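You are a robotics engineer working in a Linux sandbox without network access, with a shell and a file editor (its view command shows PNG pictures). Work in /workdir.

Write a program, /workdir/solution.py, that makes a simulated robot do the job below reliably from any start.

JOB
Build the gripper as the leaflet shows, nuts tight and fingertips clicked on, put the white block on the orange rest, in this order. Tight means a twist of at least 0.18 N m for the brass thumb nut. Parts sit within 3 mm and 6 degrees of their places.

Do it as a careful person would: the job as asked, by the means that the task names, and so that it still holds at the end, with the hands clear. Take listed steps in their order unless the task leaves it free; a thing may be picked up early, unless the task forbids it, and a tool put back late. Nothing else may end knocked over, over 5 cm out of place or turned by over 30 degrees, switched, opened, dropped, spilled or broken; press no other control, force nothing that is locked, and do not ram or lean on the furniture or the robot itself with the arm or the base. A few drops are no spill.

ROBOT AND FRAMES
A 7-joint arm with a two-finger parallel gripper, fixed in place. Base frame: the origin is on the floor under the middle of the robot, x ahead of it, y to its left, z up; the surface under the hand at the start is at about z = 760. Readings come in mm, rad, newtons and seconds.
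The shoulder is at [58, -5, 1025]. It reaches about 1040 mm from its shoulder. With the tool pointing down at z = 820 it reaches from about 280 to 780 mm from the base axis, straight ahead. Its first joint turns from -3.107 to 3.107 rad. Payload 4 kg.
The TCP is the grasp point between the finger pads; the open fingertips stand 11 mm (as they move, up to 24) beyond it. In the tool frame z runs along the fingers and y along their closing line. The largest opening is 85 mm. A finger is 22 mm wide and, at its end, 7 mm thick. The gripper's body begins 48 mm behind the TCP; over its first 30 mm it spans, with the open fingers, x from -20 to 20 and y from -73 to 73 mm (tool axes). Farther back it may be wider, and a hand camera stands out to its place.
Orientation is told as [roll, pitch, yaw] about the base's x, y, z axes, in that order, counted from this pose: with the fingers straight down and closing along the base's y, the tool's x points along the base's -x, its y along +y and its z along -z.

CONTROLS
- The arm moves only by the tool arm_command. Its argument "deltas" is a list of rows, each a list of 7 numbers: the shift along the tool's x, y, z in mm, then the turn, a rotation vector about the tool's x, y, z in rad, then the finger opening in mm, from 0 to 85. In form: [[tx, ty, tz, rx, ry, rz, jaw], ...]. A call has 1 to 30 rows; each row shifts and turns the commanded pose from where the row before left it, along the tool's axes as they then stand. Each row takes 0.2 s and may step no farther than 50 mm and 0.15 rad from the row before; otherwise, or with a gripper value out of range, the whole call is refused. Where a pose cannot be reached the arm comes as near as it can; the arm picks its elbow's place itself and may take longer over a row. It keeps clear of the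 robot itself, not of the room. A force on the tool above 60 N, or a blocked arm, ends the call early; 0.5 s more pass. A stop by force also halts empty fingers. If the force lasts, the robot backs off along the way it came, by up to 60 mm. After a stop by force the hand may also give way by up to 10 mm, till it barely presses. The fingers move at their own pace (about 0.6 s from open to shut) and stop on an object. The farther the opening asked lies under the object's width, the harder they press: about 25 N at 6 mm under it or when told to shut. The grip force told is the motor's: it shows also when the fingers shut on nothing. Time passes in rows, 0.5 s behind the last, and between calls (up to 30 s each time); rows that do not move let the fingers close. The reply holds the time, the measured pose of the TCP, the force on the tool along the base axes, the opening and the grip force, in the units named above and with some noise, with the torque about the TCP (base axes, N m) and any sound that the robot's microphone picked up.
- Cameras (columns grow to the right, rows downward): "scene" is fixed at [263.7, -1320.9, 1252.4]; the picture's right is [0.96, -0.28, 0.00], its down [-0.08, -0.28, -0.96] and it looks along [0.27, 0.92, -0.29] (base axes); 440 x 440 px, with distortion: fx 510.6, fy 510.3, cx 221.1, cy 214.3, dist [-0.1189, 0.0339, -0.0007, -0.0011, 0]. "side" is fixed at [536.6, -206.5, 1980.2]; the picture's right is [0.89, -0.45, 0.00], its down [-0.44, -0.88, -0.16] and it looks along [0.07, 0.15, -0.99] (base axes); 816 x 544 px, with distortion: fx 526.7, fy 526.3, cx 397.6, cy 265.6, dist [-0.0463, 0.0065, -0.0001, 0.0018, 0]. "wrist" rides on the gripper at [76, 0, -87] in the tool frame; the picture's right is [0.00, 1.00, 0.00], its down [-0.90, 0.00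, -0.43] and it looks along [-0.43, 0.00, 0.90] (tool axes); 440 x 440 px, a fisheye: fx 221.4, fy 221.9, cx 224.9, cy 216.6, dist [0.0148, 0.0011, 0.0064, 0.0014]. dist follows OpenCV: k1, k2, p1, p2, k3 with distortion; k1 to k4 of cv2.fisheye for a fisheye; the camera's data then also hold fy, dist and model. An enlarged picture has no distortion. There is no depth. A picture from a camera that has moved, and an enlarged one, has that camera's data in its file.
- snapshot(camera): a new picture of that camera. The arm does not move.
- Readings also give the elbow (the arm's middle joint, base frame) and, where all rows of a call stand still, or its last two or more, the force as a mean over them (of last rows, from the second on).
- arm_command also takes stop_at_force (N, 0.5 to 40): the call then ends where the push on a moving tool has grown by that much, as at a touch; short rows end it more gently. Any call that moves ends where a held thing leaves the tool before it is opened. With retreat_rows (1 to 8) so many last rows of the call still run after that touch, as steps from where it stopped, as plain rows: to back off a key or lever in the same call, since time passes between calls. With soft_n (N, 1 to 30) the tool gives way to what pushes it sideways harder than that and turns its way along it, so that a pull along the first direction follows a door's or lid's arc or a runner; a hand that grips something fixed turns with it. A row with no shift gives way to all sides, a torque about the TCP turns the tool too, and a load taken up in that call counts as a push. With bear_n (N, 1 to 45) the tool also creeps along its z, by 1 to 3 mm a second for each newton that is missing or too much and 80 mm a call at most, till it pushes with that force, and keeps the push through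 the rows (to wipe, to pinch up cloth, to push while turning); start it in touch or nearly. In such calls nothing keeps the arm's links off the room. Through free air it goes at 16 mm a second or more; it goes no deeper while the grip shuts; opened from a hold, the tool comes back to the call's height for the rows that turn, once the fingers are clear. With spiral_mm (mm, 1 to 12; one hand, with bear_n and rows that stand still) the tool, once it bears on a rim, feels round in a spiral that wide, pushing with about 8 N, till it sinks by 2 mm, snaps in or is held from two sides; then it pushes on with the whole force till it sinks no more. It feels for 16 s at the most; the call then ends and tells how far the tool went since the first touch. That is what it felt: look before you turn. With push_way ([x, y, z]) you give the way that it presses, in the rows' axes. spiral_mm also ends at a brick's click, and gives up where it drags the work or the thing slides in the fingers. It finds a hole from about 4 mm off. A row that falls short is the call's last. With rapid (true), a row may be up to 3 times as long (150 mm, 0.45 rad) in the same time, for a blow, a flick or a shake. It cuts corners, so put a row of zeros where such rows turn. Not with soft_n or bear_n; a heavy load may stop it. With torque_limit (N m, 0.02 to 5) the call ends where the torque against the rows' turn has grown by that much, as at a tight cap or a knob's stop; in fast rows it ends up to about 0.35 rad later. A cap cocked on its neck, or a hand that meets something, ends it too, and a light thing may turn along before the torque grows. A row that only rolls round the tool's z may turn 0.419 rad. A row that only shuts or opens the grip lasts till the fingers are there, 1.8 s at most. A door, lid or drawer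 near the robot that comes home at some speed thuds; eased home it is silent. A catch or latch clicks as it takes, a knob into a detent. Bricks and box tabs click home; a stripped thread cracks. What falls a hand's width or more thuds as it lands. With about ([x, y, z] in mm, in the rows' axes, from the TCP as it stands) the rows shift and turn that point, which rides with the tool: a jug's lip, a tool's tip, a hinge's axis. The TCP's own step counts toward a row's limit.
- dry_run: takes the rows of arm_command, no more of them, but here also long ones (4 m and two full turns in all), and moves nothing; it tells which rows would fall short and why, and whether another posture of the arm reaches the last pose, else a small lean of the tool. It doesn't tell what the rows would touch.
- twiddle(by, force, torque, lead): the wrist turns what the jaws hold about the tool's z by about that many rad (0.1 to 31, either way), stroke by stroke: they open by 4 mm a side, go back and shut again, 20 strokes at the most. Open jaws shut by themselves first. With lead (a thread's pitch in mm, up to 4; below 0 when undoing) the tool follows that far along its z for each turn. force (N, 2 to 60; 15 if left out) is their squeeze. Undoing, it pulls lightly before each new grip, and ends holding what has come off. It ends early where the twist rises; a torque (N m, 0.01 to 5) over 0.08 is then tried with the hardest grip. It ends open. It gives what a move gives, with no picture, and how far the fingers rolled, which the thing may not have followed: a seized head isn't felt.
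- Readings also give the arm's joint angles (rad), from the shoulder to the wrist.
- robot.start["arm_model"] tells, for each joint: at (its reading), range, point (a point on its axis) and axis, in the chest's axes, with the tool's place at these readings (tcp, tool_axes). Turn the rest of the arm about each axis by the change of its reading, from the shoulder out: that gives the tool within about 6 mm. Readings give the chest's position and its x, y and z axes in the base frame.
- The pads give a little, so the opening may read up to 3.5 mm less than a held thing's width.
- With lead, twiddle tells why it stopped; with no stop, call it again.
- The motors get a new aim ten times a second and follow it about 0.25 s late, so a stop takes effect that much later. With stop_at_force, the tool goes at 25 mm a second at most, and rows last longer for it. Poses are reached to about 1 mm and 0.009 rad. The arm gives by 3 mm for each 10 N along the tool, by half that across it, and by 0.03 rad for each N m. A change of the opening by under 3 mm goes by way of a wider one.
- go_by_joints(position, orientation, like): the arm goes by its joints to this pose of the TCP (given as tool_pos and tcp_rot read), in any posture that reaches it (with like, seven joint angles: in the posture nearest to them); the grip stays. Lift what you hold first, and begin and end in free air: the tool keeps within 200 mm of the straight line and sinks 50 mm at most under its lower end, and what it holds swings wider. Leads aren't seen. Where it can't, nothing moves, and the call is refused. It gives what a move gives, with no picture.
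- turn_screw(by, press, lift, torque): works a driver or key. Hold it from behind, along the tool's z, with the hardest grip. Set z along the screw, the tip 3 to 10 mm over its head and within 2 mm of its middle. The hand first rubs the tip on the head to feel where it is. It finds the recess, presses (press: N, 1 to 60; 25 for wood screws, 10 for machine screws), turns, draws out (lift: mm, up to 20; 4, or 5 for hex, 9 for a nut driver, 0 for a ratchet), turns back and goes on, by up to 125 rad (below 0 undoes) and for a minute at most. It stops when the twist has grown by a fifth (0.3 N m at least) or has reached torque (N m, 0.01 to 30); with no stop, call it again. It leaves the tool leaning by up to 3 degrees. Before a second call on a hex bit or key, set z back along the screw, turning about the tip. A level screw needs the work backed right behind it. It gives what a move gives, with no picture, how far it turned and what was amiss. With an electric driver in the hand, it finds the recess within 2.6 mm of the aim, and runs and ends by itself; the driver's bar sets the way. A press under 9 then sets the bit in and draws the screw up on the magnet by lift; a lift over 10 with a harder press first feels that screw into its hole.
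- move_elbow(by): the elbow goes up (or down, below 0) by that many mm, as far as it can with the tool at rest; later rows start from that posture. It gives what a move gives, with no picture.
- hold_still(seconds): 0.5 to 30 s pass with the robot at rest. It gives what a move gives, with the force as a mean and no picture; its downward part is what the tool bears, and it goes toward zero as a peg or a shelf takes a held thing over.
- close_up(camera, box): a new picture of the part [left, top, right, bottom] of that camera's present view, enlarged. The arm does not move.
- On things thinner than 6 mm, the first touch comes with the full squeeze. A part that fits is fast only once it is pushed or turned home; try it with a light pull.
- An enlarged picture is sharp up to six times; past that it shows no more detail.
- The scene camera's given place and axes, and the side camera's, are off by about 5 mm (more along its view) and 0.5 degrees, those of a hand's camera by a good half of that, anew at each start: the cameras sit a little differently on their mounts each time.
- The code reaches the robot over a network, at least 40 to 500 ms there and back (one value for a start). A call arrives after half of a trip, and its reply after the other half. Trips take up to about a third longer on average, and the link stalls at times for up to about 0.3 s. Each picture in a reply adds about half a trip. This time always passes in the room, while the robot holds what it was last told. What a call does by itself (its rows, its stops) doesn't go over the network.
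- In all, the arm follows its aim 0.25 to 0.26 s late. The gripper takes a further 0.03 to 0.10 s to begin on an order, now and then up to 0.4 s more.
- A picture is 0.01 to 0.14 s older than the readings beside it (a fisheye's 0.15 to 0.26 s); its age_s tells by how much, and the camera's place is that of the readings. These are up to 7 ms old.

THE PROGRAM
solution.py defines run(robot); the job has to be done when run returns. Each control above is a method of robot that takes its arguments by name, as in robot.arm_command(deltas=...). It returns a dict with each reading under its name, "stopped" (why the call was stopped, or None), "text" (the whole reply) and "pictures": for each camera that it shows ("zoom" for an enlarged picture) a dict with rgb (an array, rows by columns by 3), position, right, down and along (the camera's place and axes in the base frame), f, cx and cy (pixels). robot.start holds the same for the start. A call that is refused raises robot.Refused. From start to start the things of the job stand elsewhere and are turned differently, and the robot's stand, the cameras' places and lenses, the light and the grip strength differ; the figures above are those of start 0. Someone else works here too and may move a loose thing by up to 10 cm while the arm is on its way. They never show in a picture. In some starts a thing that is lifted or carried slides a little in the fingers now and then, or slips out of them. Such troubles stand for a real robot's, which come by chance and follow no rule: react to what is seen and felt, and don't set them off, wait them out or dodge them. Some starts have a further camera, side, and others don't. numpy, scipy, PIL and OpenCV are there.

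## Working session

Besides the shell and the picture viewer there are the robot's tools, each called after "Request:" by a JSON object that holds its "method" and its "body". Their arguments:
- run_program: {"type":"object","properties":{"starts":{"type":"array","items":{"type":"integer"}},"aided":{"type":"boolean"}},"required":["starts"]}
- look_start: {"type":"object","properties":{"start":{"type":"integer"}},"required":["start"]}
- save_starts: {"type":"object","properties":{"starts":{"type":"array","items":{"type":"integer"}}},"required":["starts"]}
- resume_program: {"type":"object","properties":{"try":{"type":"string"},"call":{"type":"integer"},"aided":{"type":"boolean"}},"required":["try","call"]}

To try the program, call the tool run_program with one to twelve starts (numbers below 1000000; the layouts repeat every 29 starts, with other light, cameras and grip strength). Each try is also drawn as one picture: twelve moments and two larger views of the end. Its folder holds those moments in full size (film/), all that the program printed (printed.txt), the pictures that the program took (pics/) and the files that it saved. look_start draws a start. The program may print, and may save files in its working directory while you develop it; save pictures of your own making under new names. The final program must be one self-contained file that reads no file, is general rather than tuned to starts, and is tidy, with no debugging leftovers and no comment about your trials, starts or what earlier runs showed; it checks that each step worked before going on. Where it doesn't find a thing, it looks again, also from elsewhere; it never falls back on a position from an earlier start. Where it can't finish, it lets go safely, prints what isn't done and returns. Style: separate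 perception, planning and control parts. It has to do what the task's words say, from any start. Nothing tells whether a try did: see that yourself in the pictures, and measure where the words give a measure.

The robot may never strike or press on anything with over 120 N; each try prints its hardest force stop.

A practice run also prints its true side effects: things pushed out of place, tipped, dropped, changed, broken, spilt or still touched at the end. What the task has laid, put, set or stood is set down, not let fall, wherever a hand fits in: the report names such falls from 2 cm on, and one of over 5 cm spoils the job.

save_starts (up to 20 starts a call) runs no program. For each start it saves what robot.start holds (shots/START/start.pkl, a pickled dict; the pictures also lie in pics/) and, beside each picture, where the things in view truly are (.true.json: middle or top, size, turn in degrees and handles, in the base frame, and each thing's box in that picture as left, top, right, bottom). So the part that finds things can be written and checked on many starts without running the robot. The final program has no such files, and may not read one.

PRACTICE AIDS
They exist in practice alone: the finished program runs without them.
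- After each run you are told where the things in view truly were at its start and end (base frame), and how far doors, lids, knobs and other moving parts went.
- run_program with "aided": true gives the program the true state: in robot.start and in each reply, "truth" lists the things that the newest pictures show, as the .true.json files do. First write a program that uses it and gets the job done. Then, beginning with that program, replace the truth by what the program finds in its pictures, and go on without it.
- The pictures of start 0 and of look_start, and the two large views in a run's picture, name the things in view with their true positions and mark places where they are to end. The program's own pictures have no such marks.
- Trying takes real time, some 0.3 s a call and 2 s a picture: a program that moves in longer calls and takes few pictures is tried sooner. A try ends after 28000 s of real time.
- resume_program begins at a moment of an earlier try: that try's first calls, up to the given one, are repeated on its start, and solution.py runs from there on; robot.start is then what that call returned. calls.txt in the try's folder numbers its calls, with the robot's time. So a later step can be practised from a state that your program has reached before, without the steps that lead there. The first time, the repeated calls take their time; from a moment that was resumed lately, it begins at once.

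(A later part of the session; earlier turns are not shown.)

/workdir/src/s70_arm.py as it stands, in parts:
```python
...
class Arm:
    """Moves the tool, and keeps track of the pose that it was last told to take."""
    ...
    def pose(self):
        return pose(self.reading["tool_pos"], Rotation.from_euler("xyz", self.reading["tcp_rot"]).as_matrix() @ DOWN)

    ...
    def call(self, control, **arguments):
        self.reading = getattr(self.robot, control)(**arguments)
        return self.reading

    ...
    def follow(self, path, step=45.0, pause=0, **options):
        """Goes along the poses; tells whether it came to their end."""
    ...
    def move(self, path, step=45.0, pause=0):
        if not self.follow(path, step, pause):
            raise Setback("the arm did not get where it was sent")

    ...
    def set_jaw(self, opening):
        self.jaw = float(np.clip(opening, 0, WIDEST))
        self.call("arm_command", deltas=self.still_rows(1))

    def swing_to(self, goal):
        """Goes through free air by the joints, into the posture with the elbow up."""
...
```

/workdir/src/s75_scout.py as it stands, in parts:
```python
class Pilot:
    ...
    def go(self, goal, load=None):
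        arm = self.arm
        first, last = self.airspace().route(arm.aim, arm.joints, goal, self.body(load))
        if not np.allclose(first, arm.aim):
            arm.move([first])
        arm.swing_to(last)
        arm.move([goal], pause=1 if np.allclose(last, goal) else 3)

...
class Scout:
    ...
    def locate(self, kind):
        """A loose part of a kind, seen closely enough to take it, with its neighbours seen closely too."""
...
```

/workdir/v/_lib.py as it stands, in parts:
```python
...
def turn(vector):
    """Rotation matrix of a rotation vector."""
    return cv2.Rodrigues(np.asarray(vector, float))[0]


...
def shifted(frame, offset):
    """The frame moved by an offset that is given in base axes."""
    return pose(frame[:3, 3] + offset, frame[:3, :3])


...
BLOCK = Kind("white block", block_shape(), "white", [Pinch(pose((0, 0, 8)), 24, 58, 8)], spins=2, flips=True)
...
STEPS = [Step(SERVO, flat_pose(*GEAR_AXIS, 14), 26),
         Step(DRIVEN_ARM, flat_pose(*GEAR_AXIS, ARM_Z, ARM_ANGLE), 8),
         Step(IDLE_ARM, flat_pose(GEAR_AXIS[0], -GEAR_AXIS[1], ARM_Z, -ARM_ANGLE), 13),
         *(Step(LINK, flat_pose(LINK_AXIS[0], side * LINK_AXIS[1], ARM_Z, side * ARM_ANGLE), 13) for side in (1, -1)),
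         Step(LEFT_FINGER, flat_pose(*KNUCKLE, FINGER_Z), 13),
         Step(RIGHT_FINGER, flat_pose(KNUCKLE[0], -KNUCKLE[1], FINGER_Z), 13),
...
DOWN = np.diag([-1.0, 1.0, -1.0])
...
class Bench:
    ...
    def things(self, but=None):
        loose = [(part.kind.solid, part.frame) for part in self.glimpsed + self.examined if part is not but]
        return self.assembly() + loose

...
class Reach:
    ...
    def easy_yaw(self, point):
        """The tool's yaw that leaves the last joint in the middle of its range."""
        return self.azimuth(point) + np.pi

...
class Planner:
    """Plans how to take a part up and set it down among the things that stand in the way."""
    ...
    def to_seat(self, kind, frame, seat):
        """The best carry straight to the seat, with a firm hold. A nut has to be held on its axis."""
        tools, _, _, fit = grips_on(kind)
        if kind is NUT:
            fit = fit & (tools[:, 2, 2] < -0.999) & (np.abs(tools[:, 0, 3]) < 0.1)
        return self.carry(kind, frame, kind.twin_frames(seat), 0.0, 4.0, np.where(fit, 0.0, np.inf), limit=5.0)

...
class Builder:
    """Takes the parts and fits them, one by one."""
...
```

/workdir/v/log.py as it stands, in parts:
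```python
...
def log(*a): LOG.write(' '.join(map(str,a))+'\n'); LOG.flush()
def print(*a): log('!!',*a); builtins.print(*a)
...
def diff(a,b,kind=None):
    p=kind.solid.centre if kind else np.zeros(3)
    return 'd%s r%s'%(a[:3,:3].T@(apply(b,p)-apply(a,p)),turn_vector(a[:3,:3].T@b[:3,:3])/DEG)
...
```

```bash
cd /workdir && cut -c1-230 runs/018_start27/log.txt; awk 'NR<50' runs/018_start27/aim.txt
```

```text
resume ['016_start27', '5']
STEP 5 left finger call 178 clock 381 real 0 cpu 1
  id v1 left finger g0.74 [506. -39. 779.] t0 err[ 1.   0.6  0.5] tilt0 4s
  id v3 left finger g0.08 [ 514.   45.  771.] t36 err[ 9.4 85.  -6.9] tilt0 2s
  to_seat 0.7(g0.6 s0.0 e0.1) w15 o26/22 lean 0/0 1s
  confirm v5 d[-0.1  0.  -0. ] r[-0.   0.  -0.1] err[ 1.   0.5  0.5] tilt0
  took w14.7 g22
  hand v6 g0.37 d [ 0.1  0.1 -0. ] r [-0.   0.9  0. ] err[ 0.7  1.   0. ] tilt0 aim d[-0.2 -0.5 -0.6] r[ 0.  -0.2  0.1]
   #203 arm_com {'stop_at_force': 5} z847.1 F [ 0.3 -1.2  2.3] Tz -0.02 w14.7 g22  
  release h-0.3 F [ 0.3 -1.2  2.3]
  inspect v7 g0.52 d[ 0.1 -0.1 -0. ] r[ 0.   0.  -0.1] err[ 0.3 -0.1 -0.4] tilt0
STEP 6 right finger call 207 clock 450 real 104 cpu 9
  id v8 right finger g0.75 [434. -45. 779.] t0 err[ 0.7 -0.1  0.5] tilt0 2s
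  to_seat 0.7(g0.6 s0.0 e0.1) w15 o26/22 lean 0/0 1s
  confirm v10 d[-0.1 -0.1  0. ] r[-0.   0.   0.1] err[ 0.6  0.   0.6] tilt0
  took w14.8 g21
  hand v11 g0.55 d [ 0.   0.1 -0. ] r [-0.   0.6  0. ] err[-0.1  0.8  0.1] tilt0 aim d[ 0.2 -0.9  0.3] r[-0.2 -0.3 -0.2]
   #226 arm_com {'stop_at_force': 5} z847.0 F [ 0.3  0.8  2. ] Tz -0.04 w14.8 g21  
  release h-0.2 F [ 0.3  0.8  2. ]
  inspect v12 g0.77 d[ 0.2 -0.9 -0. ] r[-0.  -0.   0.1] err[ 1.  -0.3 -0.4] tilt0
STEP 7 spacer call 230 clock 487 real 158 cpu 12
  id v13 spacer g0.81 [ 302. -178.  770.] t0 err[ 0.3 -0.1 -0. ] tilt0 1s
  to_seat 0.0(g0.0 s0.0 e0.0) w16 o27/23 lean 0/0 0s
  confirm v15 d[ 0.2  0.1  0. ] r[ 0.  -0.   0.1] err[ 0.1 -0.1 -0. ] tilt0
  took w16.0 g24
  hand v16 g0.18 d [ 0.1 -0.   0.1] r [ 0. -2.  0.] err[-0.  -0.7  0.8] tilt1 aim d[-0.7  0.7  0.3] r[-0.1 -0.  -0.1]
   #250 arm_com {'stop_at_force': 5} z846.3 F [-1.4 -2.  -0.1] Tz 0.01 w16.0 g25  
   #251 arm_com {'stop_at_force': 5} z835.4 F [-0.8 -0.4 -0.3] Tz -0.02 w16.0 g25 stopped in row 12: FORCEw's li 
  release h1.0 F [ 0.5 -2.5  0.5]
  inspect v17 g0.77 d[-0.4 -0.1 -0. ] r[-0.  -0.   1.3] err[ 0.2 -0.1  0.2] tilt0
STEP 8 spacer call 256 clock 540 real 243 cpu 14
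  id v18 spacer g0.80 [ 520. -310.  770.] t0 err[ 0.1 -0.2 -0. ] tilt0 1s
  to_seat 0.0(g0.0 s0.0 e0.0) w16 o27/23 lean 0/0 0s
  confirm v20 d[ 0.5 -0.4 -0. ] r[-0. -0.  0.] err[ 0.7  0.  -0. ] tilt0
  took w15.6 g24
  hand v21 g0.48 d [ 0.4 -0.   0.9] r [ 0.  -0.4  0. ] err[ 1.  -0.7 -0.7] tilt1 aim d[-0.3 -0.4 -0.1] r[-0.1  0.1  0.1]
   #276 arm_com {'stop_at_force': 5} z847.8 F [-0.6 -0.2 -0.5] Tz -0.01 w15.6 g24  
   #277 arm_com {'stop_at_force': 5} z834.2 F [ 0.9  0.3  2.7] Tz 0.01 w15.6 g24  
  release h-1.0 F [ 0.9  0.3  2.7]
  inspect v22 g0.69 d[-0.4 -0.1 -0. ] r[ 0.   0.  -6.4] err[ 1.2 -0.4  0.2] tilt0
STEP 9 cover call 281 clock 597 real 334 cpu 16
  id v23 cover g0.87 [ 393. -168.  774.] t0 err[ 0.5  0.3  0. ] tilt0 3s
  to_seat 0.5(g0.5 s0.0 e0.0) w52 o63/59 lean 0/0 1s
  confirm v25 d[-0.  0.  0.] r[-0. -0.  0.] err[ 0.5  0.3  0.1] tilt0
  took w51.1 g30
  hand v26 g0.76 d [-0.1 -0.  -0.3] r [ 0.  -0.2 -0. ] err[ 0.7 -0.6 -0.4] tilt0 aim d[ 0.5  0.4 -0.1] r[ 0.  -0.   0.2]
   #301 arm_com {'stop_at_force': 5} z842.6 F [-1.6 -0.1  0.8] Tz 0.03 w51.1 g30 stopped in row 25: FORCEw's li 
  release h-0.2 F [-1.2 -1.6  0. ]
  inspect v27 g0.79 d[ 0.5  0.8  0. ] r[ 0.   0.  -0.1] err[-0.6  0.   0.2] tilt0
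STEP 10 thumb nut call 306 clock 650 real 416 cpu 20
  id v28 thumb nut g0.77 [ 294.  317.  768.] t0 err[ 0.4 -0.2  0.7] tilt0 2s
  to_seat 0.0(g0.0 s0.0 e0.0) w26 o36/32 lean 0/0 0s
  confirm v30 d[ 0.2  0.1 -0. ] r[-0.   0.  -0.1] err[ 0.4  0.1  0.7] tilt0
  took w26.2 g26
  hand v31 g0.74 d [-0.5  0.  -1. ] r [ 0.   0.3  0. ] err[ 0.3  0.2 -0.3] tilt1 aim d[-1.3  0.1 -0. ] r[-0.   0.   0.1]
   #325 arm_com {'stop_at_force': 5} z861.6 F [ 0.2 -0.1  0.7] Tz -0.02 w26.2 g25 stopped in row 13: FORCEw's li 
   #327 twiddle {'by': 31, 'force': 15, 'torque': 0.25, 'lead': 1.0} z860.2 F [-0.2 -0.1  0.1] Tz -0.01 w38.8 g0  {'fingers rolled': 16.93, 'strokes': 6}
   #328 twiddle {'by': 31, 'force': 15, 'torque': 0.25, 'lead': 1.0} z857.5 F [ 0.   0.9  0.3] Tz 0.03 w38.8 g0  {'fingers rolled': 15.708, 'strokes': 6}
   #329 twiddle {'by': 31, 'force': 15, 'torque': 0.25, 'lead': 1.0} z857.3 F [-0.1  0.1  0.2] Tz -0.01 w38.8 g0 the twist at the wrist rose to the torque asked for {'fingers rolled': 5.166, 'strokes': 4}
  release h2.0 F [-0.4 -0.2 -0.9]
  inspect v32 g0.66 d[-0.1  0.  -0. ] r[-0.  -0.   2.2] err[ 0.2 -0.1 -0.3] tilt0
STEP 11 thumb nut call 334 clock 875 real 984 cpu 23
  id v33 thumb nut g0.75 [ 508.  377.  778.] t0 err[ 0.4  0.2  0.7] tilt0 1s
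  to_seat 0.0(g0.0 s0.0 e0.0) w26 o36/32 lean 0/0 0s
  confirm v35 d[-0. -0. -0.] r[-0.  -0.   0.1] err[ 0.4  0.2  0.7] tilt0
  took w25.4 g25
  hand v36 g0.64 d [ 0.1  0.   0.2] r [ 0.  -1.2  0. ] err[ 0.5 -0.4  1. ] tilt0 aim d[-0.2  0.3 -0.5] r[ 0.1  0.1 -0.1]
   #354 arm_com {'stop_at_force': 5} z863.4 F [ 0.7  0.3  0.6] Tz 0.00 w25.4 g24 stopped in row 12: FORCEw's li 
   #356 twiddle {'by': 31, 'force': 15, 'torque': 0.25, 'lead': 1.0} z862.0 F [ 0.3 -0.4 -0.7] Tz 0.03 w38.5 g0  {'fingers rolled': 16.93, 'strokes': 6}
   #357 twiddle {'by': 31, 'force': 15, 'torque': 0.25, 'lead': 1.0} z860.2 F [ 0.3  0.8  0.1] Tz 0.00 w38.5 g0  {'fingers rolled': 15.708, 'strokes': 6}
   #358 twiddle {'by': 31, 'force': 15, 'torque': 0.25, 'lead': 1.0} z858.9 F [-0.4  0.1  0.4] Tz -0.01 w38.5 g0 the twist at the wrist rose to the torque asked for {'fingers rolled': 5.166, 'strokes': 4}
  release h2.3 F [ 0.1  0.1 -0.1]
  inspect v37 g0.55 d[ 0.1  0.1  0. ] r[ 0.   0.  -1.6] err[ 0.2  0.6 -0.3] tilt0
STEP 12 fingertip call 363 clock 1090 real 1549 cpu 25
  id v38 fingertip g0.78 [ 325.  186.  769.] t0 err[ 0.7 -0.2 -0.4] tilt0 2s
  to_seat 0.0(g0.0 s0.0 e0.0) w22 o33/29 lean 0/0 1s
  confirm v40 d[ 0.2 -0.2 -0. ] r[ 0.   0.   0.6] err[ 0.5 -0.1 -0.4] tilt0
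  took w22.1 g25
  hand v41 g0.61 d [-0.1  0.1  0.9] r [-0.  -0.2  0. ] err[ 0.7 -0.6  0.1] tilt0 aim d[-1.5  1.6 -0.3] r[ 0.1 -0.   0. ]
   #382 arm_com {'stop_at_force': 5} z865.6 F [-0.5  1.4 -0.1] Tz 0.01 w22.1 g26 stopped in row 10: FORCEw's li 
   #384 arm_com {'stop_at_force': 25} z859.6 F [-4.5 -0.9 21.4] Tz 0.01 w22.1 g26  {'heard': 'snap'}
  release h-0.6 F [-4.5 -0.9 21.4]
  inspect v42 g0.46 d[-0.1 -0.7 -0. ] r[-0.  -0.   0.2] err[-1.9  0.1 -0.3] tilt0
STEP 13 fingertip call 388 clock 1142 real 1660 cpu 29
  id v43 fingertip g0.74 [ 378. -281.  769.] t0 err[ 0.1 -0.1 -0.4] tilt0 1s
  to_seat 0.0(g0.0 s0.0 e0.0) w22 o33/29 lean 0/0 0s
  confirm v45 d[ 0.1  0.  -0. ] r[ 0.  0.  0.] err[ 0.  -0.  -0.4] tilt0
  took w21.8 g26
  hand v46 g0.58 d [-0.2  0.  -0.6] r [-0.  0.  0.] err[ 0.7  0.  -0.7] tilt0 aim d[ 0.8 -0.8 -0.1] r[ 0.   0.2  0.1]
   #407 arm_com {'stop_at_force': 5} z863.5 F [-1.  -0.4 -0.2] Tz 0.02 w21.8 g26 stopped in row 10: FORCEw's li 
   #409 arm_com {'stop_at_force': 25} z858.1 F [-4.4 -1.4 22.2] Tz 0.00 w21.8 g26  {'heard': 'snap'}
  release h-0.6 F [-4.4 -1.4 22.2]
  inspect v47 g0.67 d[-0.5  2.6  0. ] r[ 0.   0.  -0.3] err[-1.5 -0.7 -0.3] tilt0
STEP 14 white block call 413 clock 1189 real 1769 cpu 32
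  to_seat 1.0(g0.4 s0.1 e0.5) w24 o35/31 lean 7/8 0s
  confirm v48 d[ 0.1  0.   0. ] r[-0. -0. -0.] err[-0.4 -0.1  1.9] tiltNone
!! white block: the fingers did not close on it
  id v49 white block g0.71 [ 741.  344.  884.] t3 err[-0.3  0.1  1.2] tiltNone 2s
  to_seat 0.9(g0.3 s0.1 e0.5) w24 o35/31 lean 8/8 0s
  confirm v51 d[ 0.3  0.2  0. ] r[-0.   0.   0.1] err[ 0.   0.3  1.3] tiltNone
!! white block: the fingers did not close on it
  id v52 white block g0.70 [ 741.  343.  884.] t4 err[-0.1 -0.7  1.3] tiltNone 1s
  to_seat 1.4(g0.2 s0.2 e1.0) w24 o35/31 lean 16/15 0s
  confirm v54 d[ 0.3 -0.2  0. ] r[-0.  0.  0.] err[-0.3 -0.4  1.3] tiltNone
!! white block: the fingers did not close on it
  id v55 white block g0.68 [ 741.  342.  884.] t5 err[-0.1 -0.7  1.1] tiltNone 1s
  to_seat 1.5(g0.1 s0.3 e1.0) w24 o35/31 lean 16/15 0s
  confirm v57 d[-0. -0.  0.] r[-0.  0.  0.] err[-0.1 -0.7  1.1] tiltNone
!! white block: the fingers did not close on it
  id v58 white block g0.67 [ 741.  342.  884.] t4 err[-0.1  0.3  1.1] tiltNone 2s
  to_seat 1.3(g0.0 s0.2 e1.1) w24 o35/31 lean 16/15 0s
  confirm v60 d[ 0.1  0.3 -0. ] r[-0.   0.   0.1] err[ 0.1  0.5  1.1] tiltNone
!! white block: the fingers did not close on it
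  id v61 white block g0.70 [ 741.  343.  884.] t3 err[ 0.1 -0.2  1.1] tiltNone 1s
  to_seat 1.4(g0.1 s0.2 e1.1) w24 o35/31 lean 15/15 0s
  confirm v63 d[ 0.5  0.2  0. ] r[ 0.   0.   0.2] err[ 0.6 -0.   1.2] tiltNone
!! white block: the fingers did not close on it
  id v64 white block g0.66 [ 741.  344.  885.] t0 err[ 0.2 -0.4  1.9] tiltNone 1s
  to_seat 1.5(g0.9 s0.1 e0.5) w24 o35/31 lean 7/7 0s
  confirm v66 d[-0.2  0.   0. ] r[-0. -0. -0.] err[-0.  -0.3  1.9] tiltNone
!! white block: the fingers did not close on it
  id v67 white block g0.64 [ 741.  343.  885.] t0 err[ 0.1 -0.6  1.9] tiltNone 2s
  to_seat 2.0(g0.2 s0.2 e1.6) w24 o35/31 lean 23/23 0s
  confirm v69 d[-0.1  0.1  0. ] r[-0.   0.  -0.1] err[-0.1 -0.5  1.9] tiltNone
!! white block: the fingers did not close on it
  id v70 white block g0.70 [ 741.  344.  884.] t3 err[ 0.3 -0.3  1.2] tiltNone 1s
  to_seat 1.8(g0.3 s0.5 e1.0) w24 o35/31 lean 15/15 0s
  confirm v72 d[ 0.6  0.   0. ] r[ 0.   0.   0.1] err[ 0.8 -0.4  1.2] tiltNone
!! white block: the fingers did not close on it
!! Stopped: the white block could not be fitted
END call 525 clock 1390 real 2065 cpu 46
179 go_by  [-0.1  0.   0.3] [ 0.  -0.2  0.1]
180 arm_c  [ 0.   0.1  0.3] [ 0.  -0.2  0.1]
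182 go_by  [ 0.3 -0.1 -0.3] [-0.1 -0.3  0.1]
183 arm_c  [ 0.  -0.2  0.1] [ 0.  -0.2  0.1]
185 go_by  [-0.2  0.3 -0.3] [-0.1  0.1  0.2]
186 arm_c  [-0.2  0.2 -0.5] [-0.1 -0.   0.2]
188 go_by  [-0.   0.6 -0.7] [-0.3 -0.1  0.2]
189 arm_c  [ 0.1  0.1  0.1] [-0.1 -0.   0.2]
191 go_by  [-0.4  0.5  0. ] [-0.1  0.2  0.1]
192 arm_c  [-0.5 -1.2  2.9] [-0.2 -0.1  0.1]
194 arm_c {'step': 2.5, 'stop_at_force': 4} [ 0.2 -0.3  0.1] [-0.2 -0.1  0.1]
195 arm_c  [ 0.2 -0.3  0.2] [-0.2 -0.1  0.1]
196 arm_c  [ 0.6  0.3  0.4] [-0.2 -0.2  0.1]
197 arm_c  [ 0.5  0.4  0.9] [-0.2 -0.1  0.1]
198 arm_c  [-0.1 -1.3  0.4] [-0.2 -0.1  0.1]
199 go_by  [-0.2 -0.1  0.3] [ 0.1 -0.2  0.1]
200 arm_c  [-0.2  0.1  0.5] [ 0.1 -0.2  0.1]
202 arm_c  [-1.2 -0.2  0.2] [ 0.1 -0.   0.1]
203 arm_c {'step': 1.2, 'stop_at_force': 5} [-0.4  0.5  1.3] [ 0.1  0.3  0.1]
204 arm_c  [-0.6 -0.1  0.1] [-0.2 -0.   0.2]
205 arm_c  [-0.6 -0.1 -0.3] [-0.2 -0.1  0.1]
206 arm_c  [ 0.1 -0.8 -0. ] [-0.2 -0.1  0.1]
208 go_by  [-0.8 -0.1 -0.2] [-0.1 -0.1  0.1]
209 arm_c  [-0.6  0.1 -0.2] [-0.1 -0.1  0.1]
211 go_by  [ 0.1 -0.7 -0.2] [-0.2 -0.1  0.1]
212 arm_c  [-0.  -0.3  0.1] [-0.1 -0.1  0.1]
214 go_by  [ 0.1 -0.2  0.5] [-0.1  0.  -0. ]
215 arm_c  [-0.2  0.1  0.7] [-0.1 -0.1  0. ]
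217 arm_c {'step': 2.5, 'stop_at_force': 4} [-0.   0.7 -0.5] [-0.1 -0.1  0.1]
218 arm_c  [ 0.1  0.7 -0.3] [-0.1  0.   0.1]
219 arm_c  [ 0.2  0.9  0.5] [-0.1 -0.1  0.1]
220 arm_c  [ 1.  -1.1  0.6] [ 0.   0.   0.1]
221 arm_c  [-2.  -0.8 -1.8] [-0.1 -0.1  0.1]
222 go_by  [-0.1 -0.1 -0.1] [-0.2 -0.2 -0.2]
223 arm_c  [ 0.6 -0.3 -0.2] [-0.2 -0.2 -0.2]
225 arm_c  [ 0.4  0.2 -0.3] [-0.2 -0.2 -0.2]
226 arm_c {'step': 1.2, 'stop_at_force': 5} [-1.3  1.   1.4] [-0.2  0.2 -0.2]
227 arm_c  [-1.2  0.8  0.3] [-0.2  0.3 -0.2]
228 arm_c  [-1.3  1.1  1.1] [-0.2  0.2 -0.2]
229 arm_c  [-0.1  0.4  0.8] [-0.2  0.2 -0.2]
231 go_by  [-0.4 -0.2  0.3] [-0.   0.2  0.1]
232 arm_c  [-0.3 -0.2  0.3] [-0.   0.2  0.1]
234 go_by  [ 0.2  0.3  0. ] [ 0.   0.2 -0.2]
235 arm_c  [ 0.   0.2  0. ] [ 0.   0.2 -0.2]
237 arm_c  [ 0.   0.2  0. ] [ 0.   0.2 -0.2]
238 go_by  [ 0.5 -0.2  0.2] [-0.1 -0.2  0. ]
239 arm_c  [-1.2 -0.5 -0.1] [-0.1 -0.2  0. ]
241 arm_c {'step': 2.5, 'stop_at_force': 4} [-0.7 -0.2  0.8] [-0.1 -0.2  0.1]
242 arm_c  [-0.6 -0.3  1. ] [-0.1 -0.2  0.1]
```

```bash
cd /workdir && sed -n 233,236p runs/018_start27/calls.txt; cat > v/e1.py <<'EOF'

def build(b):
    arm=b.arm; part=b.scout.locate(BLOCK)
    pl=Planner(arm.reach,b.bench.ground,b.bench.things(but=part)); cy=pl.to_seat(BLOCK,part.frame,b.bench.jig@STEPS[-1].seat)
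    tool=cy.start.frame@cy.grip.tool; arm.jaw=cy.start.opening
    b.pilot.go(shifted(tool,30*Z)); arm.move([tool],step=3)
    for w in (24,21,18,15,12,8,4,0.5,0): arm.set_jaw(w); arm.call('hold_still',seconds=0.5); log(w,arm.width,arm.reading['grip_force'])
    arm.set_jaw(40); arm.move([shifted(tool,60*Z)])
    home=pose(b.bench.jig[:3,3]+(0,0,200),turn(Z*arm.reach.easy_yaw(b.bench.jig[:3,3]))@DOWN); rng=np.random.default_rng(1)
    b.pilot.go(home)
    def err(): return arm.pose[:3,3]-goal[:3,3]
    for i,step in enumerate((45,45,45,45,10,10,10,4,4,4)):
        goal=shifted(home,rng.normal(size=3)*(5,5,5)+(0,0,22*(-1)**i)); arm.move([goal],step=step); e=[err()]
        for t in (0.5,0.5,2): arm.call('hold_still',seconds=t); e.append(err())
        for j in range(2): arm.move([shifted(arm.aim,-err())],pause=1); e.append(err())
        arm.move([shifted(arm.aim,-10*Z)],step=1.2); e.append(err()+10*Z)
        log(step,*e)
Builder.build=build
EOF
echo "018_start27 14" > v/resume.txt; ./mk v/log.py v/e1.py; head -2 runs/018_start27/calls.txt; tail -1 runs/018_start27/calls.txt
```

```text
233 496.9 s close_up
234 500.0 s go_by_joints
235 501.3 s arm_command
236 501.5 s close_up
2204 solution.py
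1 6.9 s go_by_joints
2 8.0 s arm_command
525 1390.1 s arm_command
```

```bash
cd /workdir && echo "016_start27 0" > v/resume.txt
```

```text
(no output)
```

Request:
{"method": "resume_program", "body": {"try": "016_start27", "call": 53}}

```text
start 27: the program ran to its end; ended at 271 s after 96 calls; force stops 0; side effects: none; picture: runs/019_start27/film.png
truly, at the start (base frame, mm): gripper jig middle [474.0, 195.0, 802.0], turned -91.0 degrees; gripper servo middle [482.0, 605.0, 793.0], turned -172.0 degrees; gear arm middle [518.0, 463.0, 780.0], turned -136.0 degrees; finger link middle [302.0, 420.0, 770.0], turned 68.0 degrees; gripper finger middle [505.0, -40.0, 778.0], turned 115.0 degrees; nylon spacer middle [520.0, -310.0, 770.0], turned -114.0 degrees; gear arm middle [540.0, 553.0, 780.0], turned -4.0 degrees; finger link middle [384.0, 549.0, 780.0], turned 179.0 degrees; gripper finger middle [433.0, -45.0, 778.0], turned -88.0 degrees; nylon spacer middle [302.0, -178.0, 770.0], turned 96.0 degrees; gear cover middle [392.0, -168.0, 774.0], turned 92.0 degrees; fingertip middle [378.0, -281.0, 769.0], turned 105.0 degrees; brass thumb nut middle [508.0, 377.0, 777.0], turned 166.0 degrees; fingertip middle [324.0, 186.0, 769.0], turned -179.0 degrees; brass thumb nut middle [294.0, 317.0, 767.0], turned 40.0 degrees; white block middle [741.0, 344.0, 883.0]
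truly, at the end (base frame, mm): gripper jig middle [474.0, 195.0, 802.0], turned -91.0 degrees; gripper servo middle [482.0, 605.0, 793.0], turned -172.0 degrees; gear arm middle [518.0, 463.0, 780.0], turned -136.0 degrees; finger link middle [302.0, 420.0, 770.0], turned 68.0 degrees; gripper finger middle [505.0, -40.0, 778.0], turned 115.0 degrees; nylon spacer middle [520.0, -310.0, 770.0], turned -114.0 degrees; gear arm middle [540.0, 553.0, 780.0], turned -4.0 degrees; finger link middle [384.0, 549.0, 780.0], turned 179.0 degrees; gripper finger middle [433.0, -45.0, 778.0], turned -88.0 degrees; nylon spacer middle [302.0, -178.0, 770.0], turned 96.0 degrees; gear cover middle [392.0, -168.0, 774.0], turned 92.0 degrees; fingertip middle [378.0, -281.0, 769.0], turned 105.0 degrees; brass thumb nut middle [508.0, 377.0, 777.0], turned 166.0 degrees; fingertip middle [324.0, 186.0, 769.0], turned -179.0 degrees; brass thumb nut middle [294.0, 317.0, 767.0], turned 40.0 degrees; white block middle [740.0, 342.0, 883.0]
```

```bash
cd /workdir; cut -c1-230 runs/019_start27/log.txt
```

```text
resume ['016_start27', '0']
  to_seat 1.0(g0.4 s0.1 e0.5) w24 o35/31 lean 7/7 0s
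24 24.0 1.4
21 22.0 6.0
18 20.0 9.2
15 17.6 10.3
12 15.8 12.6
8 5.4 10.9
4 5.4 11.1
0.5 5.4 11.0
0 5.4 11.4
45 [-0.2 -0.9  1.2] [-0.1 -1.1  0.7] [-0.2 -1.1  0.8] [-0.1 -1.1  0.8] [ 0.1  0.4 -1.2] [ 0.6  0.6  0.5] [-0.5  1.2  1. ]
45 [-0.7  1.4 -0.6] [-0.8  1.  -0.7] [-0.8  1.  -0.8] [-0.8  1.  -0.7] [-0.1  0.   0.2] [ 0.8  0.6  0.3] [ 1.1 -2.4  0.2]
45 [-0.6 -1.1  0.4] [-0.8 -1.  -0.2] [-0.8 -1.   0. ] [-0.8 -1.  -0.1] [ 0.8 -0.3  0.2] [ 0.2  0.7  0.2] [-0.2  1.6  0.8]
45 [ 1.8  1.1  1.6] [ 1.3  1.3  1.4] [ 1.3  1.3  1.3] [ 1.3  1.3  1.3] [-0.4 -0.8 -0.3] [-0.   0.6 -0.4] [-1.  -1.2 -1.4]
10 [-1.  -1.3  0.4] [-0.6 -1.5 -0.1] [-0.6 -1.5  0. ] [-0.6 -1.5  0. ] [ 0.1  0.6 -0.1] [-0.9 -0.1  0.3] [ 0.4  1.1  0.8]
10 [ 0.6  0.2 -0.5] [ 0.6  0.4 -0.1] [ 0.6  0.4 -0.2] [ 0.6  0.4 -0.2] [-0.1 -0.4 -0.3] [-0.3  0.   1.1] [ 0.1  0.   0.9]
10 [ 0.1 -0.4  0.8] [ 0.1 -0.6  1.4] [ 0.1 -0.6  1.5] [ 0.1 -0.6  1.4] [ 0.8  0.8  0.1] [ 0.2 -0.6 -0.8] [-1.7 -0.4 -1.3]
4 [-0.6  0.3  1.4] [-0.4  0.2  1.7] [-0.4  0.2  1.7] [-0.4  0.2  1.7] [ 0.9 -0.5 -0.2] [-0.6  0.2 -0.1] [-0.9  0.5 -1. ]
4 [ 0.  -0.7  0.9] [ 0.  -0.5  0.5] [ 0.  -0.5  0.6] [ 0.  -0.5  0.6] [ 0.  -0.5  0.6] [-0.3  0.6 -0.9] [-0.1  0.4 -0.5]
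4 [ 0.4  0.4  0.1] [ 0.4 -0.  -0.1] [ 0.4 -0.  -0.2] [ 0.4 -0.  -0.2] [-0.5 -0.7  0.1] [ 0.5  1.3  0. ] [ 0.2 -0.3 -0.2]
END call 150 clock 270 real 297 cpu 1
```

```bash
cd /workdir && cat > v/e2.py <<'EOF'

def run(robot):
    np.set_printoptions(precision=2,suppress=True,linewidth=220,sign=' ')
    arm=Arm(robot); home=pose((480,0,1000),turn(Z*np.pi)@DOWN); arm.swing_to(home); out=open('log.txt','w')
    def n(): return arm.pose[:3,3]-arm.aim[:3,3]
    for d,rows,opt in ((0.3,1,{}),(0.8,1,{}),(1.5,1,{}),(3,1,{}),(8,1,{}),(3,10,{}),(3,3,{}),(3,1,dict(stop_at_force=5)),(10,10,dict(stop_at_force=5)),(3,1,'j')):
        N=[n()]
        for i in range(16):
            g=shifted(arm.aim,Z*d*(1 if i//4%2 else -1))
            if opt=='j': arm.swing_to(g)
            else: arm.follow([g],step=d/rows*1.001,pause=1,**opt)
            N.append(n())
        N=np.array(N); print(d,rows,opt,'rms',np.sqrt((N[1:]**2).mean(0)),'step rms',np.sqrt((np.diff(N,axis=0)**2).mean(0)),'x:',N[:10,0].round(1),file=out,flush=True)
EOF
./mk v/e2.py
```

```text
2102 solution.py
```

Request:
{"method": "run_program", "body": {"starts": [1], "aided": true}}

```text
start 1: the program ran to its end; ended at 251 s after 161 calls; force stops 0; side effects: none; picture: runs/020_start1/film.png
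truly, at the start (base frame, mm): gripper jig middle [465.0, 40.0, 802.0], turned -90.0 degrees; gripper servo middle [380.0, 522.0, 783.0], turned 126.0 degrees; gear arm middle [498.0, 242.0, 780.0], turned 74.0 degrees; finger link middle [316.0, 506.0, 770.0], turned 53.0 degrees; gripper finger middle [506.0, -227.0, 778.0], turned -88.0 degrees; nylon spacer middle [406.0, -242.0, 780.0], turned 20.0 degrees; gear arm middle [353.0, 318.0, 780.0], turned 36.0 degrees; finger link middle [397.0, 415.0, 780.0], turned 138.0 degrees; gripper finger middle [363.0, -327.0, 778.0], turned -8.0 degrees; nylon spacer middle [303.0, -406.0, 770.0], turned 75.0 degrees; gear cover middle [435.0, -434.0, 773.0], turned 86.0 degrees; fingertip middle [529.0, -404.0, 778.0], turned 82.0 degrees; brass thumb nut middle [348.0, 26.0, 767.0], turned 10.0 degrees; fingertip middle [455.0, -202.0, 778.0], turned 87.0 degrees; brass thumb nut middle [459.0, 511.0, 767.0], turned 179.0 degrees; white block middle [695.0, 179.0, 883.0]
truly, at the end (base frame, mm): gripper jig middle [465.0, 40.0, 802.0], turned -90.0 degrees; gripper servo middle [380.0, 522.0, 783.0], turned 126.0 degrees; gear arm middle [498.0, 242.0, 780.0], turned 74.0 degrees; finger link middle [316.0, 506.0, 770.0], turned 53.0 degrees; gripper finger middle [506.0, -227.0, 778.0], turned -88.0 degrees; nylon spacer middle [406.0, -242.0, 780.0], turned 20.0 degrees; gear arm middle [353.0, 318.0, 780.0], turned 36.0 degrees; finger link middle [397.0, 415.0, 780.0], turned 138.0 degrees; gripper finger middle [363.0, -327.0, 778.0], turned -8.0 degrees; nylon spacer middle [303.0, -406.0, 770.0], turned 75.0 degrees; gear cover middle [435.0, -434.0, 773.0], turned 86.0 degrees; fingertip middle [529.0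, -404.0, 778.0], turned 82.0 degrees; brass thumb nut middle [348.0, 26.0, 767.0], turned 10.0 degrees; fingertip middle [455.0, -202.0, 778.0], turned 87.0 degrees; brass thumb nut middle [459.0, 511.0, 767.0], turned 179.0 degrees; white block middle [695.0, 179.0, 883.0]
```

```bash
cd /workdir; cut -c1-230 runs/020_start1/log.txt
```

```text
0.3 1 {} rms [ 0.1   0.17  0.37] step rms [ 0.05  0.03  0.51] x: [-0.1 -0.2 -0.2 -0.1 -0.1  0.   0.   0.   0.   0. ]
0.8 1 {} rms [ 0.09  0.25  0.43] step rms [ 0.1   0.15  0.55] x: [ 0.1  0.  -0.1 -0.1  0.1  0.1  0.1  0.1  0.1  0. ]
1.5 1 {} rms [ 0.2   0.19  0.34] step rms [ 0.2   0.12  0.53] x: [ 0.   0.2  0.  -0.1  0.  -0.1  0.  -0.3  0.  -0.4]
3 1 {} rms [ 0.34  0.42  0.27] step rms [ 0.27  0.55  0.4 ] x: [-0.2 -0.3 -0.2  0.   0.1 -0.4 -0.5 -0.2  0.3  0.1]
8 1 {} rms [ 0.29  0.26  0.37] step rms [ 0.39  0.31  0.46] x: [ 0.2 -0.1  0.2  0.6  0.1 -0.1 -0.3 -0.2  0.3 -0.4]
3 10 {} rms [ 0.22  0.17  0.43] step rms [ 0.23  0.17  0.54] x: [-0.4 -0.5 -0.5  0.  -0.1  0.2  0.1  0.   0.3  0. ]
3 3 {} rms [ 0.21  0.26  0.32] step rms [ 0.31  0.3   0.51] x: [ 0.1  0.  -0.2  0.4  0.  -0.1 -0.3  0.1 -0.1 -0.2]
3 1 {'stop_at_force': 5} rms [ 0.25  0.28  0.29] step rms [ 0.27  0.15  0.44] x: [ 0.3 -0.1  0.3  0.6  0.5  0.1  0.1  0.1  0.   0.1]
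10 10 {'stop_at_force': 5} rms [ 0.23  0.22  0.28] step rms [ 0.28  0.31  0.42] x: [ 0.   0.5  0.1  0.  -0.2  0.1 -0.1  0.2 -0.3 -0.3]
3 1 j rms [ 0.2   0.17  0.27] step rms [ 0.26  0.16  0.44] x: [ 0.1  0.3 -0.1  0.3  0.4  0.2 -0.2  0.2  0.1  0. ]
```

```bash
cd /workdir && sed -i "s/for d,rows,opt in .*/for d,rows,opt in ((0.5,1,{}),(1.5,1,{}),(4,1,{}),(10,10,dict(stop_at_force=5)),(3,1,'j')):/; s/range(16)/range(12)/" v/e2.py && ./mk v/e2.py
```

```text
2102 solution.py
```

Request:
{"method": "run_program", "body": {"starts": [27,56], "aided": true}}

```text
start 27: the program ran to its end; ended at 97 s after 61 calls; force stops 0; side effects: none; picture: runs/021_start27/film.png
truly, at the start (base frame, mm): gripper jig middle [474.0, 195.0, 802.0], turned -91.0 degrees; gripper servo middle [482.0, 605.0, 793.0], turned -172.0 degrees; gear arm middle [518.0, 463.0, 780.0], turned -136.0 degrees; finger link middle [302.0, 420.0, 770.0], turned 68.0 degrees; gripper finger middle [505.0, -40.0, 778.0], turned 115.0 degrees; nylon spacer middle [520.0, -310.0, 770.0], turned -114.0 degrees; gear arm middle [540.0, 553.0, 780.0], turned -4.0 degrees; finger link middle [384.0, 549.0, 780.0], turned 179.0 degrees; gripper finger middle [433.0, -45.0, 778.0], turned -88.0 degrees; nylon spacer middle [302.0, -178.0, 770.0], turned 96.0 degrees; gear cover middle [392.0, -168.0, 774.0], turned 92.0 degrees; fingertip middle [378.0, -281.0, 769.0], turned 105.0 degrees; brass thumb nut middle [508.0, 377.0, 777.0], turned 166.0 degrees; fingertip middle [324.0, 186.0, 769.0], turned -179.0 degrees; brass thumb nut middle [294.0, 317.0, 767.0], turned 40.0 degrees; white block middle [741.0, 344.0, 883.0]
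truly, at the end (base frame, mm): gripper jig middle [474.0, 195.0, 802.0], turned -91.0 degrees; gripper servo middle [482.0, 605.0, 793.0], turned -172.0 degrees; gear arm middle [518.0, 463.0, 780.0], turned -136.0 degrees; finger link middle [302.0, 420.0, 770.0], turned 68.0 degrees; gripper finger middle [505.0, -40.0, 778.0], turned 115.0 degrees; nylon spacer middle [520.0, -310.0, 770.0], turned -114.0 degrees; gear arm middle [540.0, 553.0, 780.0], turned -4.0 degrees; finger link middle [384.0, 549.0, 780.0], turned 179.0 degrees; gripper finger middle [433.0, -45.0, 778.0], turned -88.0 degrees; nylon spacer middle [302.0, -178.0, 770.0], turned 96.0 degrees; gear cover middle [392.0, -168.0, 774.0], turned 92.0 degrees; fingertip middle [378.0, -281.0, 769.0], turned 105.0 degrees; brass thumb nut middle [508.0, 377.0, 777.0], turned 166.0 degrees; fingertip middle [324.0, 186.0, 769.0], turned -179.0 degrees; brass thumb nut middle [294.0, 317.0, 767.0], turned 40.0 degrees; white block middle [741.0, 344.0, 883.0]

start 56: the program ran to its end; ended at 93 s after 61 calls; force stops 0; side effects: none; picture: runs/021_start56/film.png
truly, at the start (base frame, mm): gripper jig middle [474.0, 195.0, 802.0], turned -91.0 degrees; gripper servo middle [482.0, 605.0, 793.0], turned -172.0 degrees; gear arm middle [518.0, 463.0, 780.0], turned -136.0 degrees; finger link middle [302.0, 420.0, 770.0], turned 68.0 degrees; gripper finger middle [505.0, -40.0, 778.0], turned 115.0 degrees; nylon spacer middle [520.0, -310.0, 770.0], turned -114.0 degrees; gear arm middle [540.0, 553.0, 780.0], turned -4.0 degrees; finger link middle [384.0, 549.0, 780.0], turned 179.0 degrees; gripper finger middle [433.0, -45.0, 778.0], turned -88.0 degrees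; nylon spacer middle [302.0, -178.0, 770.0], turned 96.0 degrees; gear cover middle [392.0, -168.0, 774.0], turned 92.0 degrees; fingertip middle [378.0, -281.0, 769.0], turned 105.0 degrees; brass thumb nut middle [508.0, 377.0, 777.0], turned 166.0 degrees; fingertip middle [324.0, 186.0, 769.0], turned -179.0 degrees; brass thumb nut middle [294.0, 317.0, 767.0], turned 40.0 degrees; white block middle [741.0, 344.0, 883.0]
truly, at the end (base frame, mm): gripper jig middle [474.0, 195.0, 802.0], turned -91.0 degrees; gripper servo middle [482.0, 605.0, 793.0], turned -172.0 degrees; gear arm middle [518.0, 463.0, 780.0], turned -136.0 degrees; finger link middle [302.0, 420.0, 770.0], turned 68.0 degrees; gripper finger middle [505.0, -40.0, 778.0], turned 115.0 degrees; nylon spacer middle [520.0, -310.0, 770.0], turned -114.0 degrees; gear arm middle [540.0, 553.0, 780.0], turned -4.0 degrees; finger link middle [384.0, 549.0, 780.0], turned 179.0 degrees; gripper finger middle [433.0, -45.0, 778.0], turned -88.0 degrees; nylon spacer middle [302.0, -178.0, 770.0], turned 96.0 degrees; gear cover middle [392.0, -168.0, 774.0], turned 92.0 degrees; fingertip middle [378.0, -281.0, 769.0], turned 105.0 degrees; brass thumb nut middle [508.0, 377.0, 777.0], turned 166.0 degrees; fingertip middle [324.0, 186.0, 769.0], turned -179.0 degrees; brass thumb nut middle [294.0, 317.0, 767.0], turned 40.0 degrees; white block middle [741.0, 344.0, 883.0]
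```

```bash
cd /workdir; cut -c1-230 runs/021_start*/log.txt
```

```text
0.5 1 {} rms [ 0.45  0.24  0.34] step rms [ 0.62  0.37  0.47] x: [ 0.3  0.2 -0.5  0.4  0.3  0.4  0.3  0.3  0.4 -0.7]
1.5 1 {} rms [ 0.32  0.72  0.51] step rms [ 0.29  0.4   0.53] x: [-0.6 -0.3 -0.3 -0.4  0.   0.   0.1  0.1 -0.2 -0.4]
4 1 {} rms [ 0.43  0.39  0.72] step rms [ 0.51  0.34  0.64] x: [ 0.7  0.8 -0.1  0.2  0.4 -0.7 -0.6 -0.4  0.2 -0.5]
10 10 {'stop_at_force': 5} rms [ 0.57  0.66  0.38] step rms [ 0.62  1.11  0.44] x: [ 0.1 -0.6 -0.8 -0.4  0.2 -0.3  0.2  0.7  0.2 -0.8]
3 1 j rms [ 0.29  0.33  0.3 ] step rms [ 0.4   0.22  0.5 ] x: [-1.1  0.   0.1 -0.5 -0.6 -0.4  0.1  0.1  0.   0.1]
0.5 1 {} rms [ 0.32  0.79  0.46] step rms [ 0.31  0.47  0.64] x: [ 0.2  0.1 -0.1 -0.1 -0.1 -0.3  0.2  0.3  0.3  0.3]
1.5 1 {} rms [ 0.43  0.44  0.55] step rms [ 0.37  0.56  0.4 ] x: [-0.4 -0.1  0.7  0.6  0.1  0.2  0.   0.2  0.5  0.5]
4 1 {} rms [ 0.42  0.36  0.44] step rms [ 0.46  0.63  0.53] x: [ 0.6  0.6 -0.4 -0.2 -0.4 -0.1 -0.4  0.  -0.2  0. ]
10 10 {'stop_at_force': 5} rms [ 0.35  0.26  0.46] step rms [ 0.53  0.4   0.58] x: [-0.7  0.3 -0.5 -0.3  0.2 -0.1  0.3 -0.3  0.  -0.4]
3 1 j rms [ 0.26  0.16  0.29] step rms [ 0.25  0.17  0.45] x: [-0.6 -0.6 -0.4  0.   0.  -0.3 -0.1  0.  -0.2  0. ]
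```

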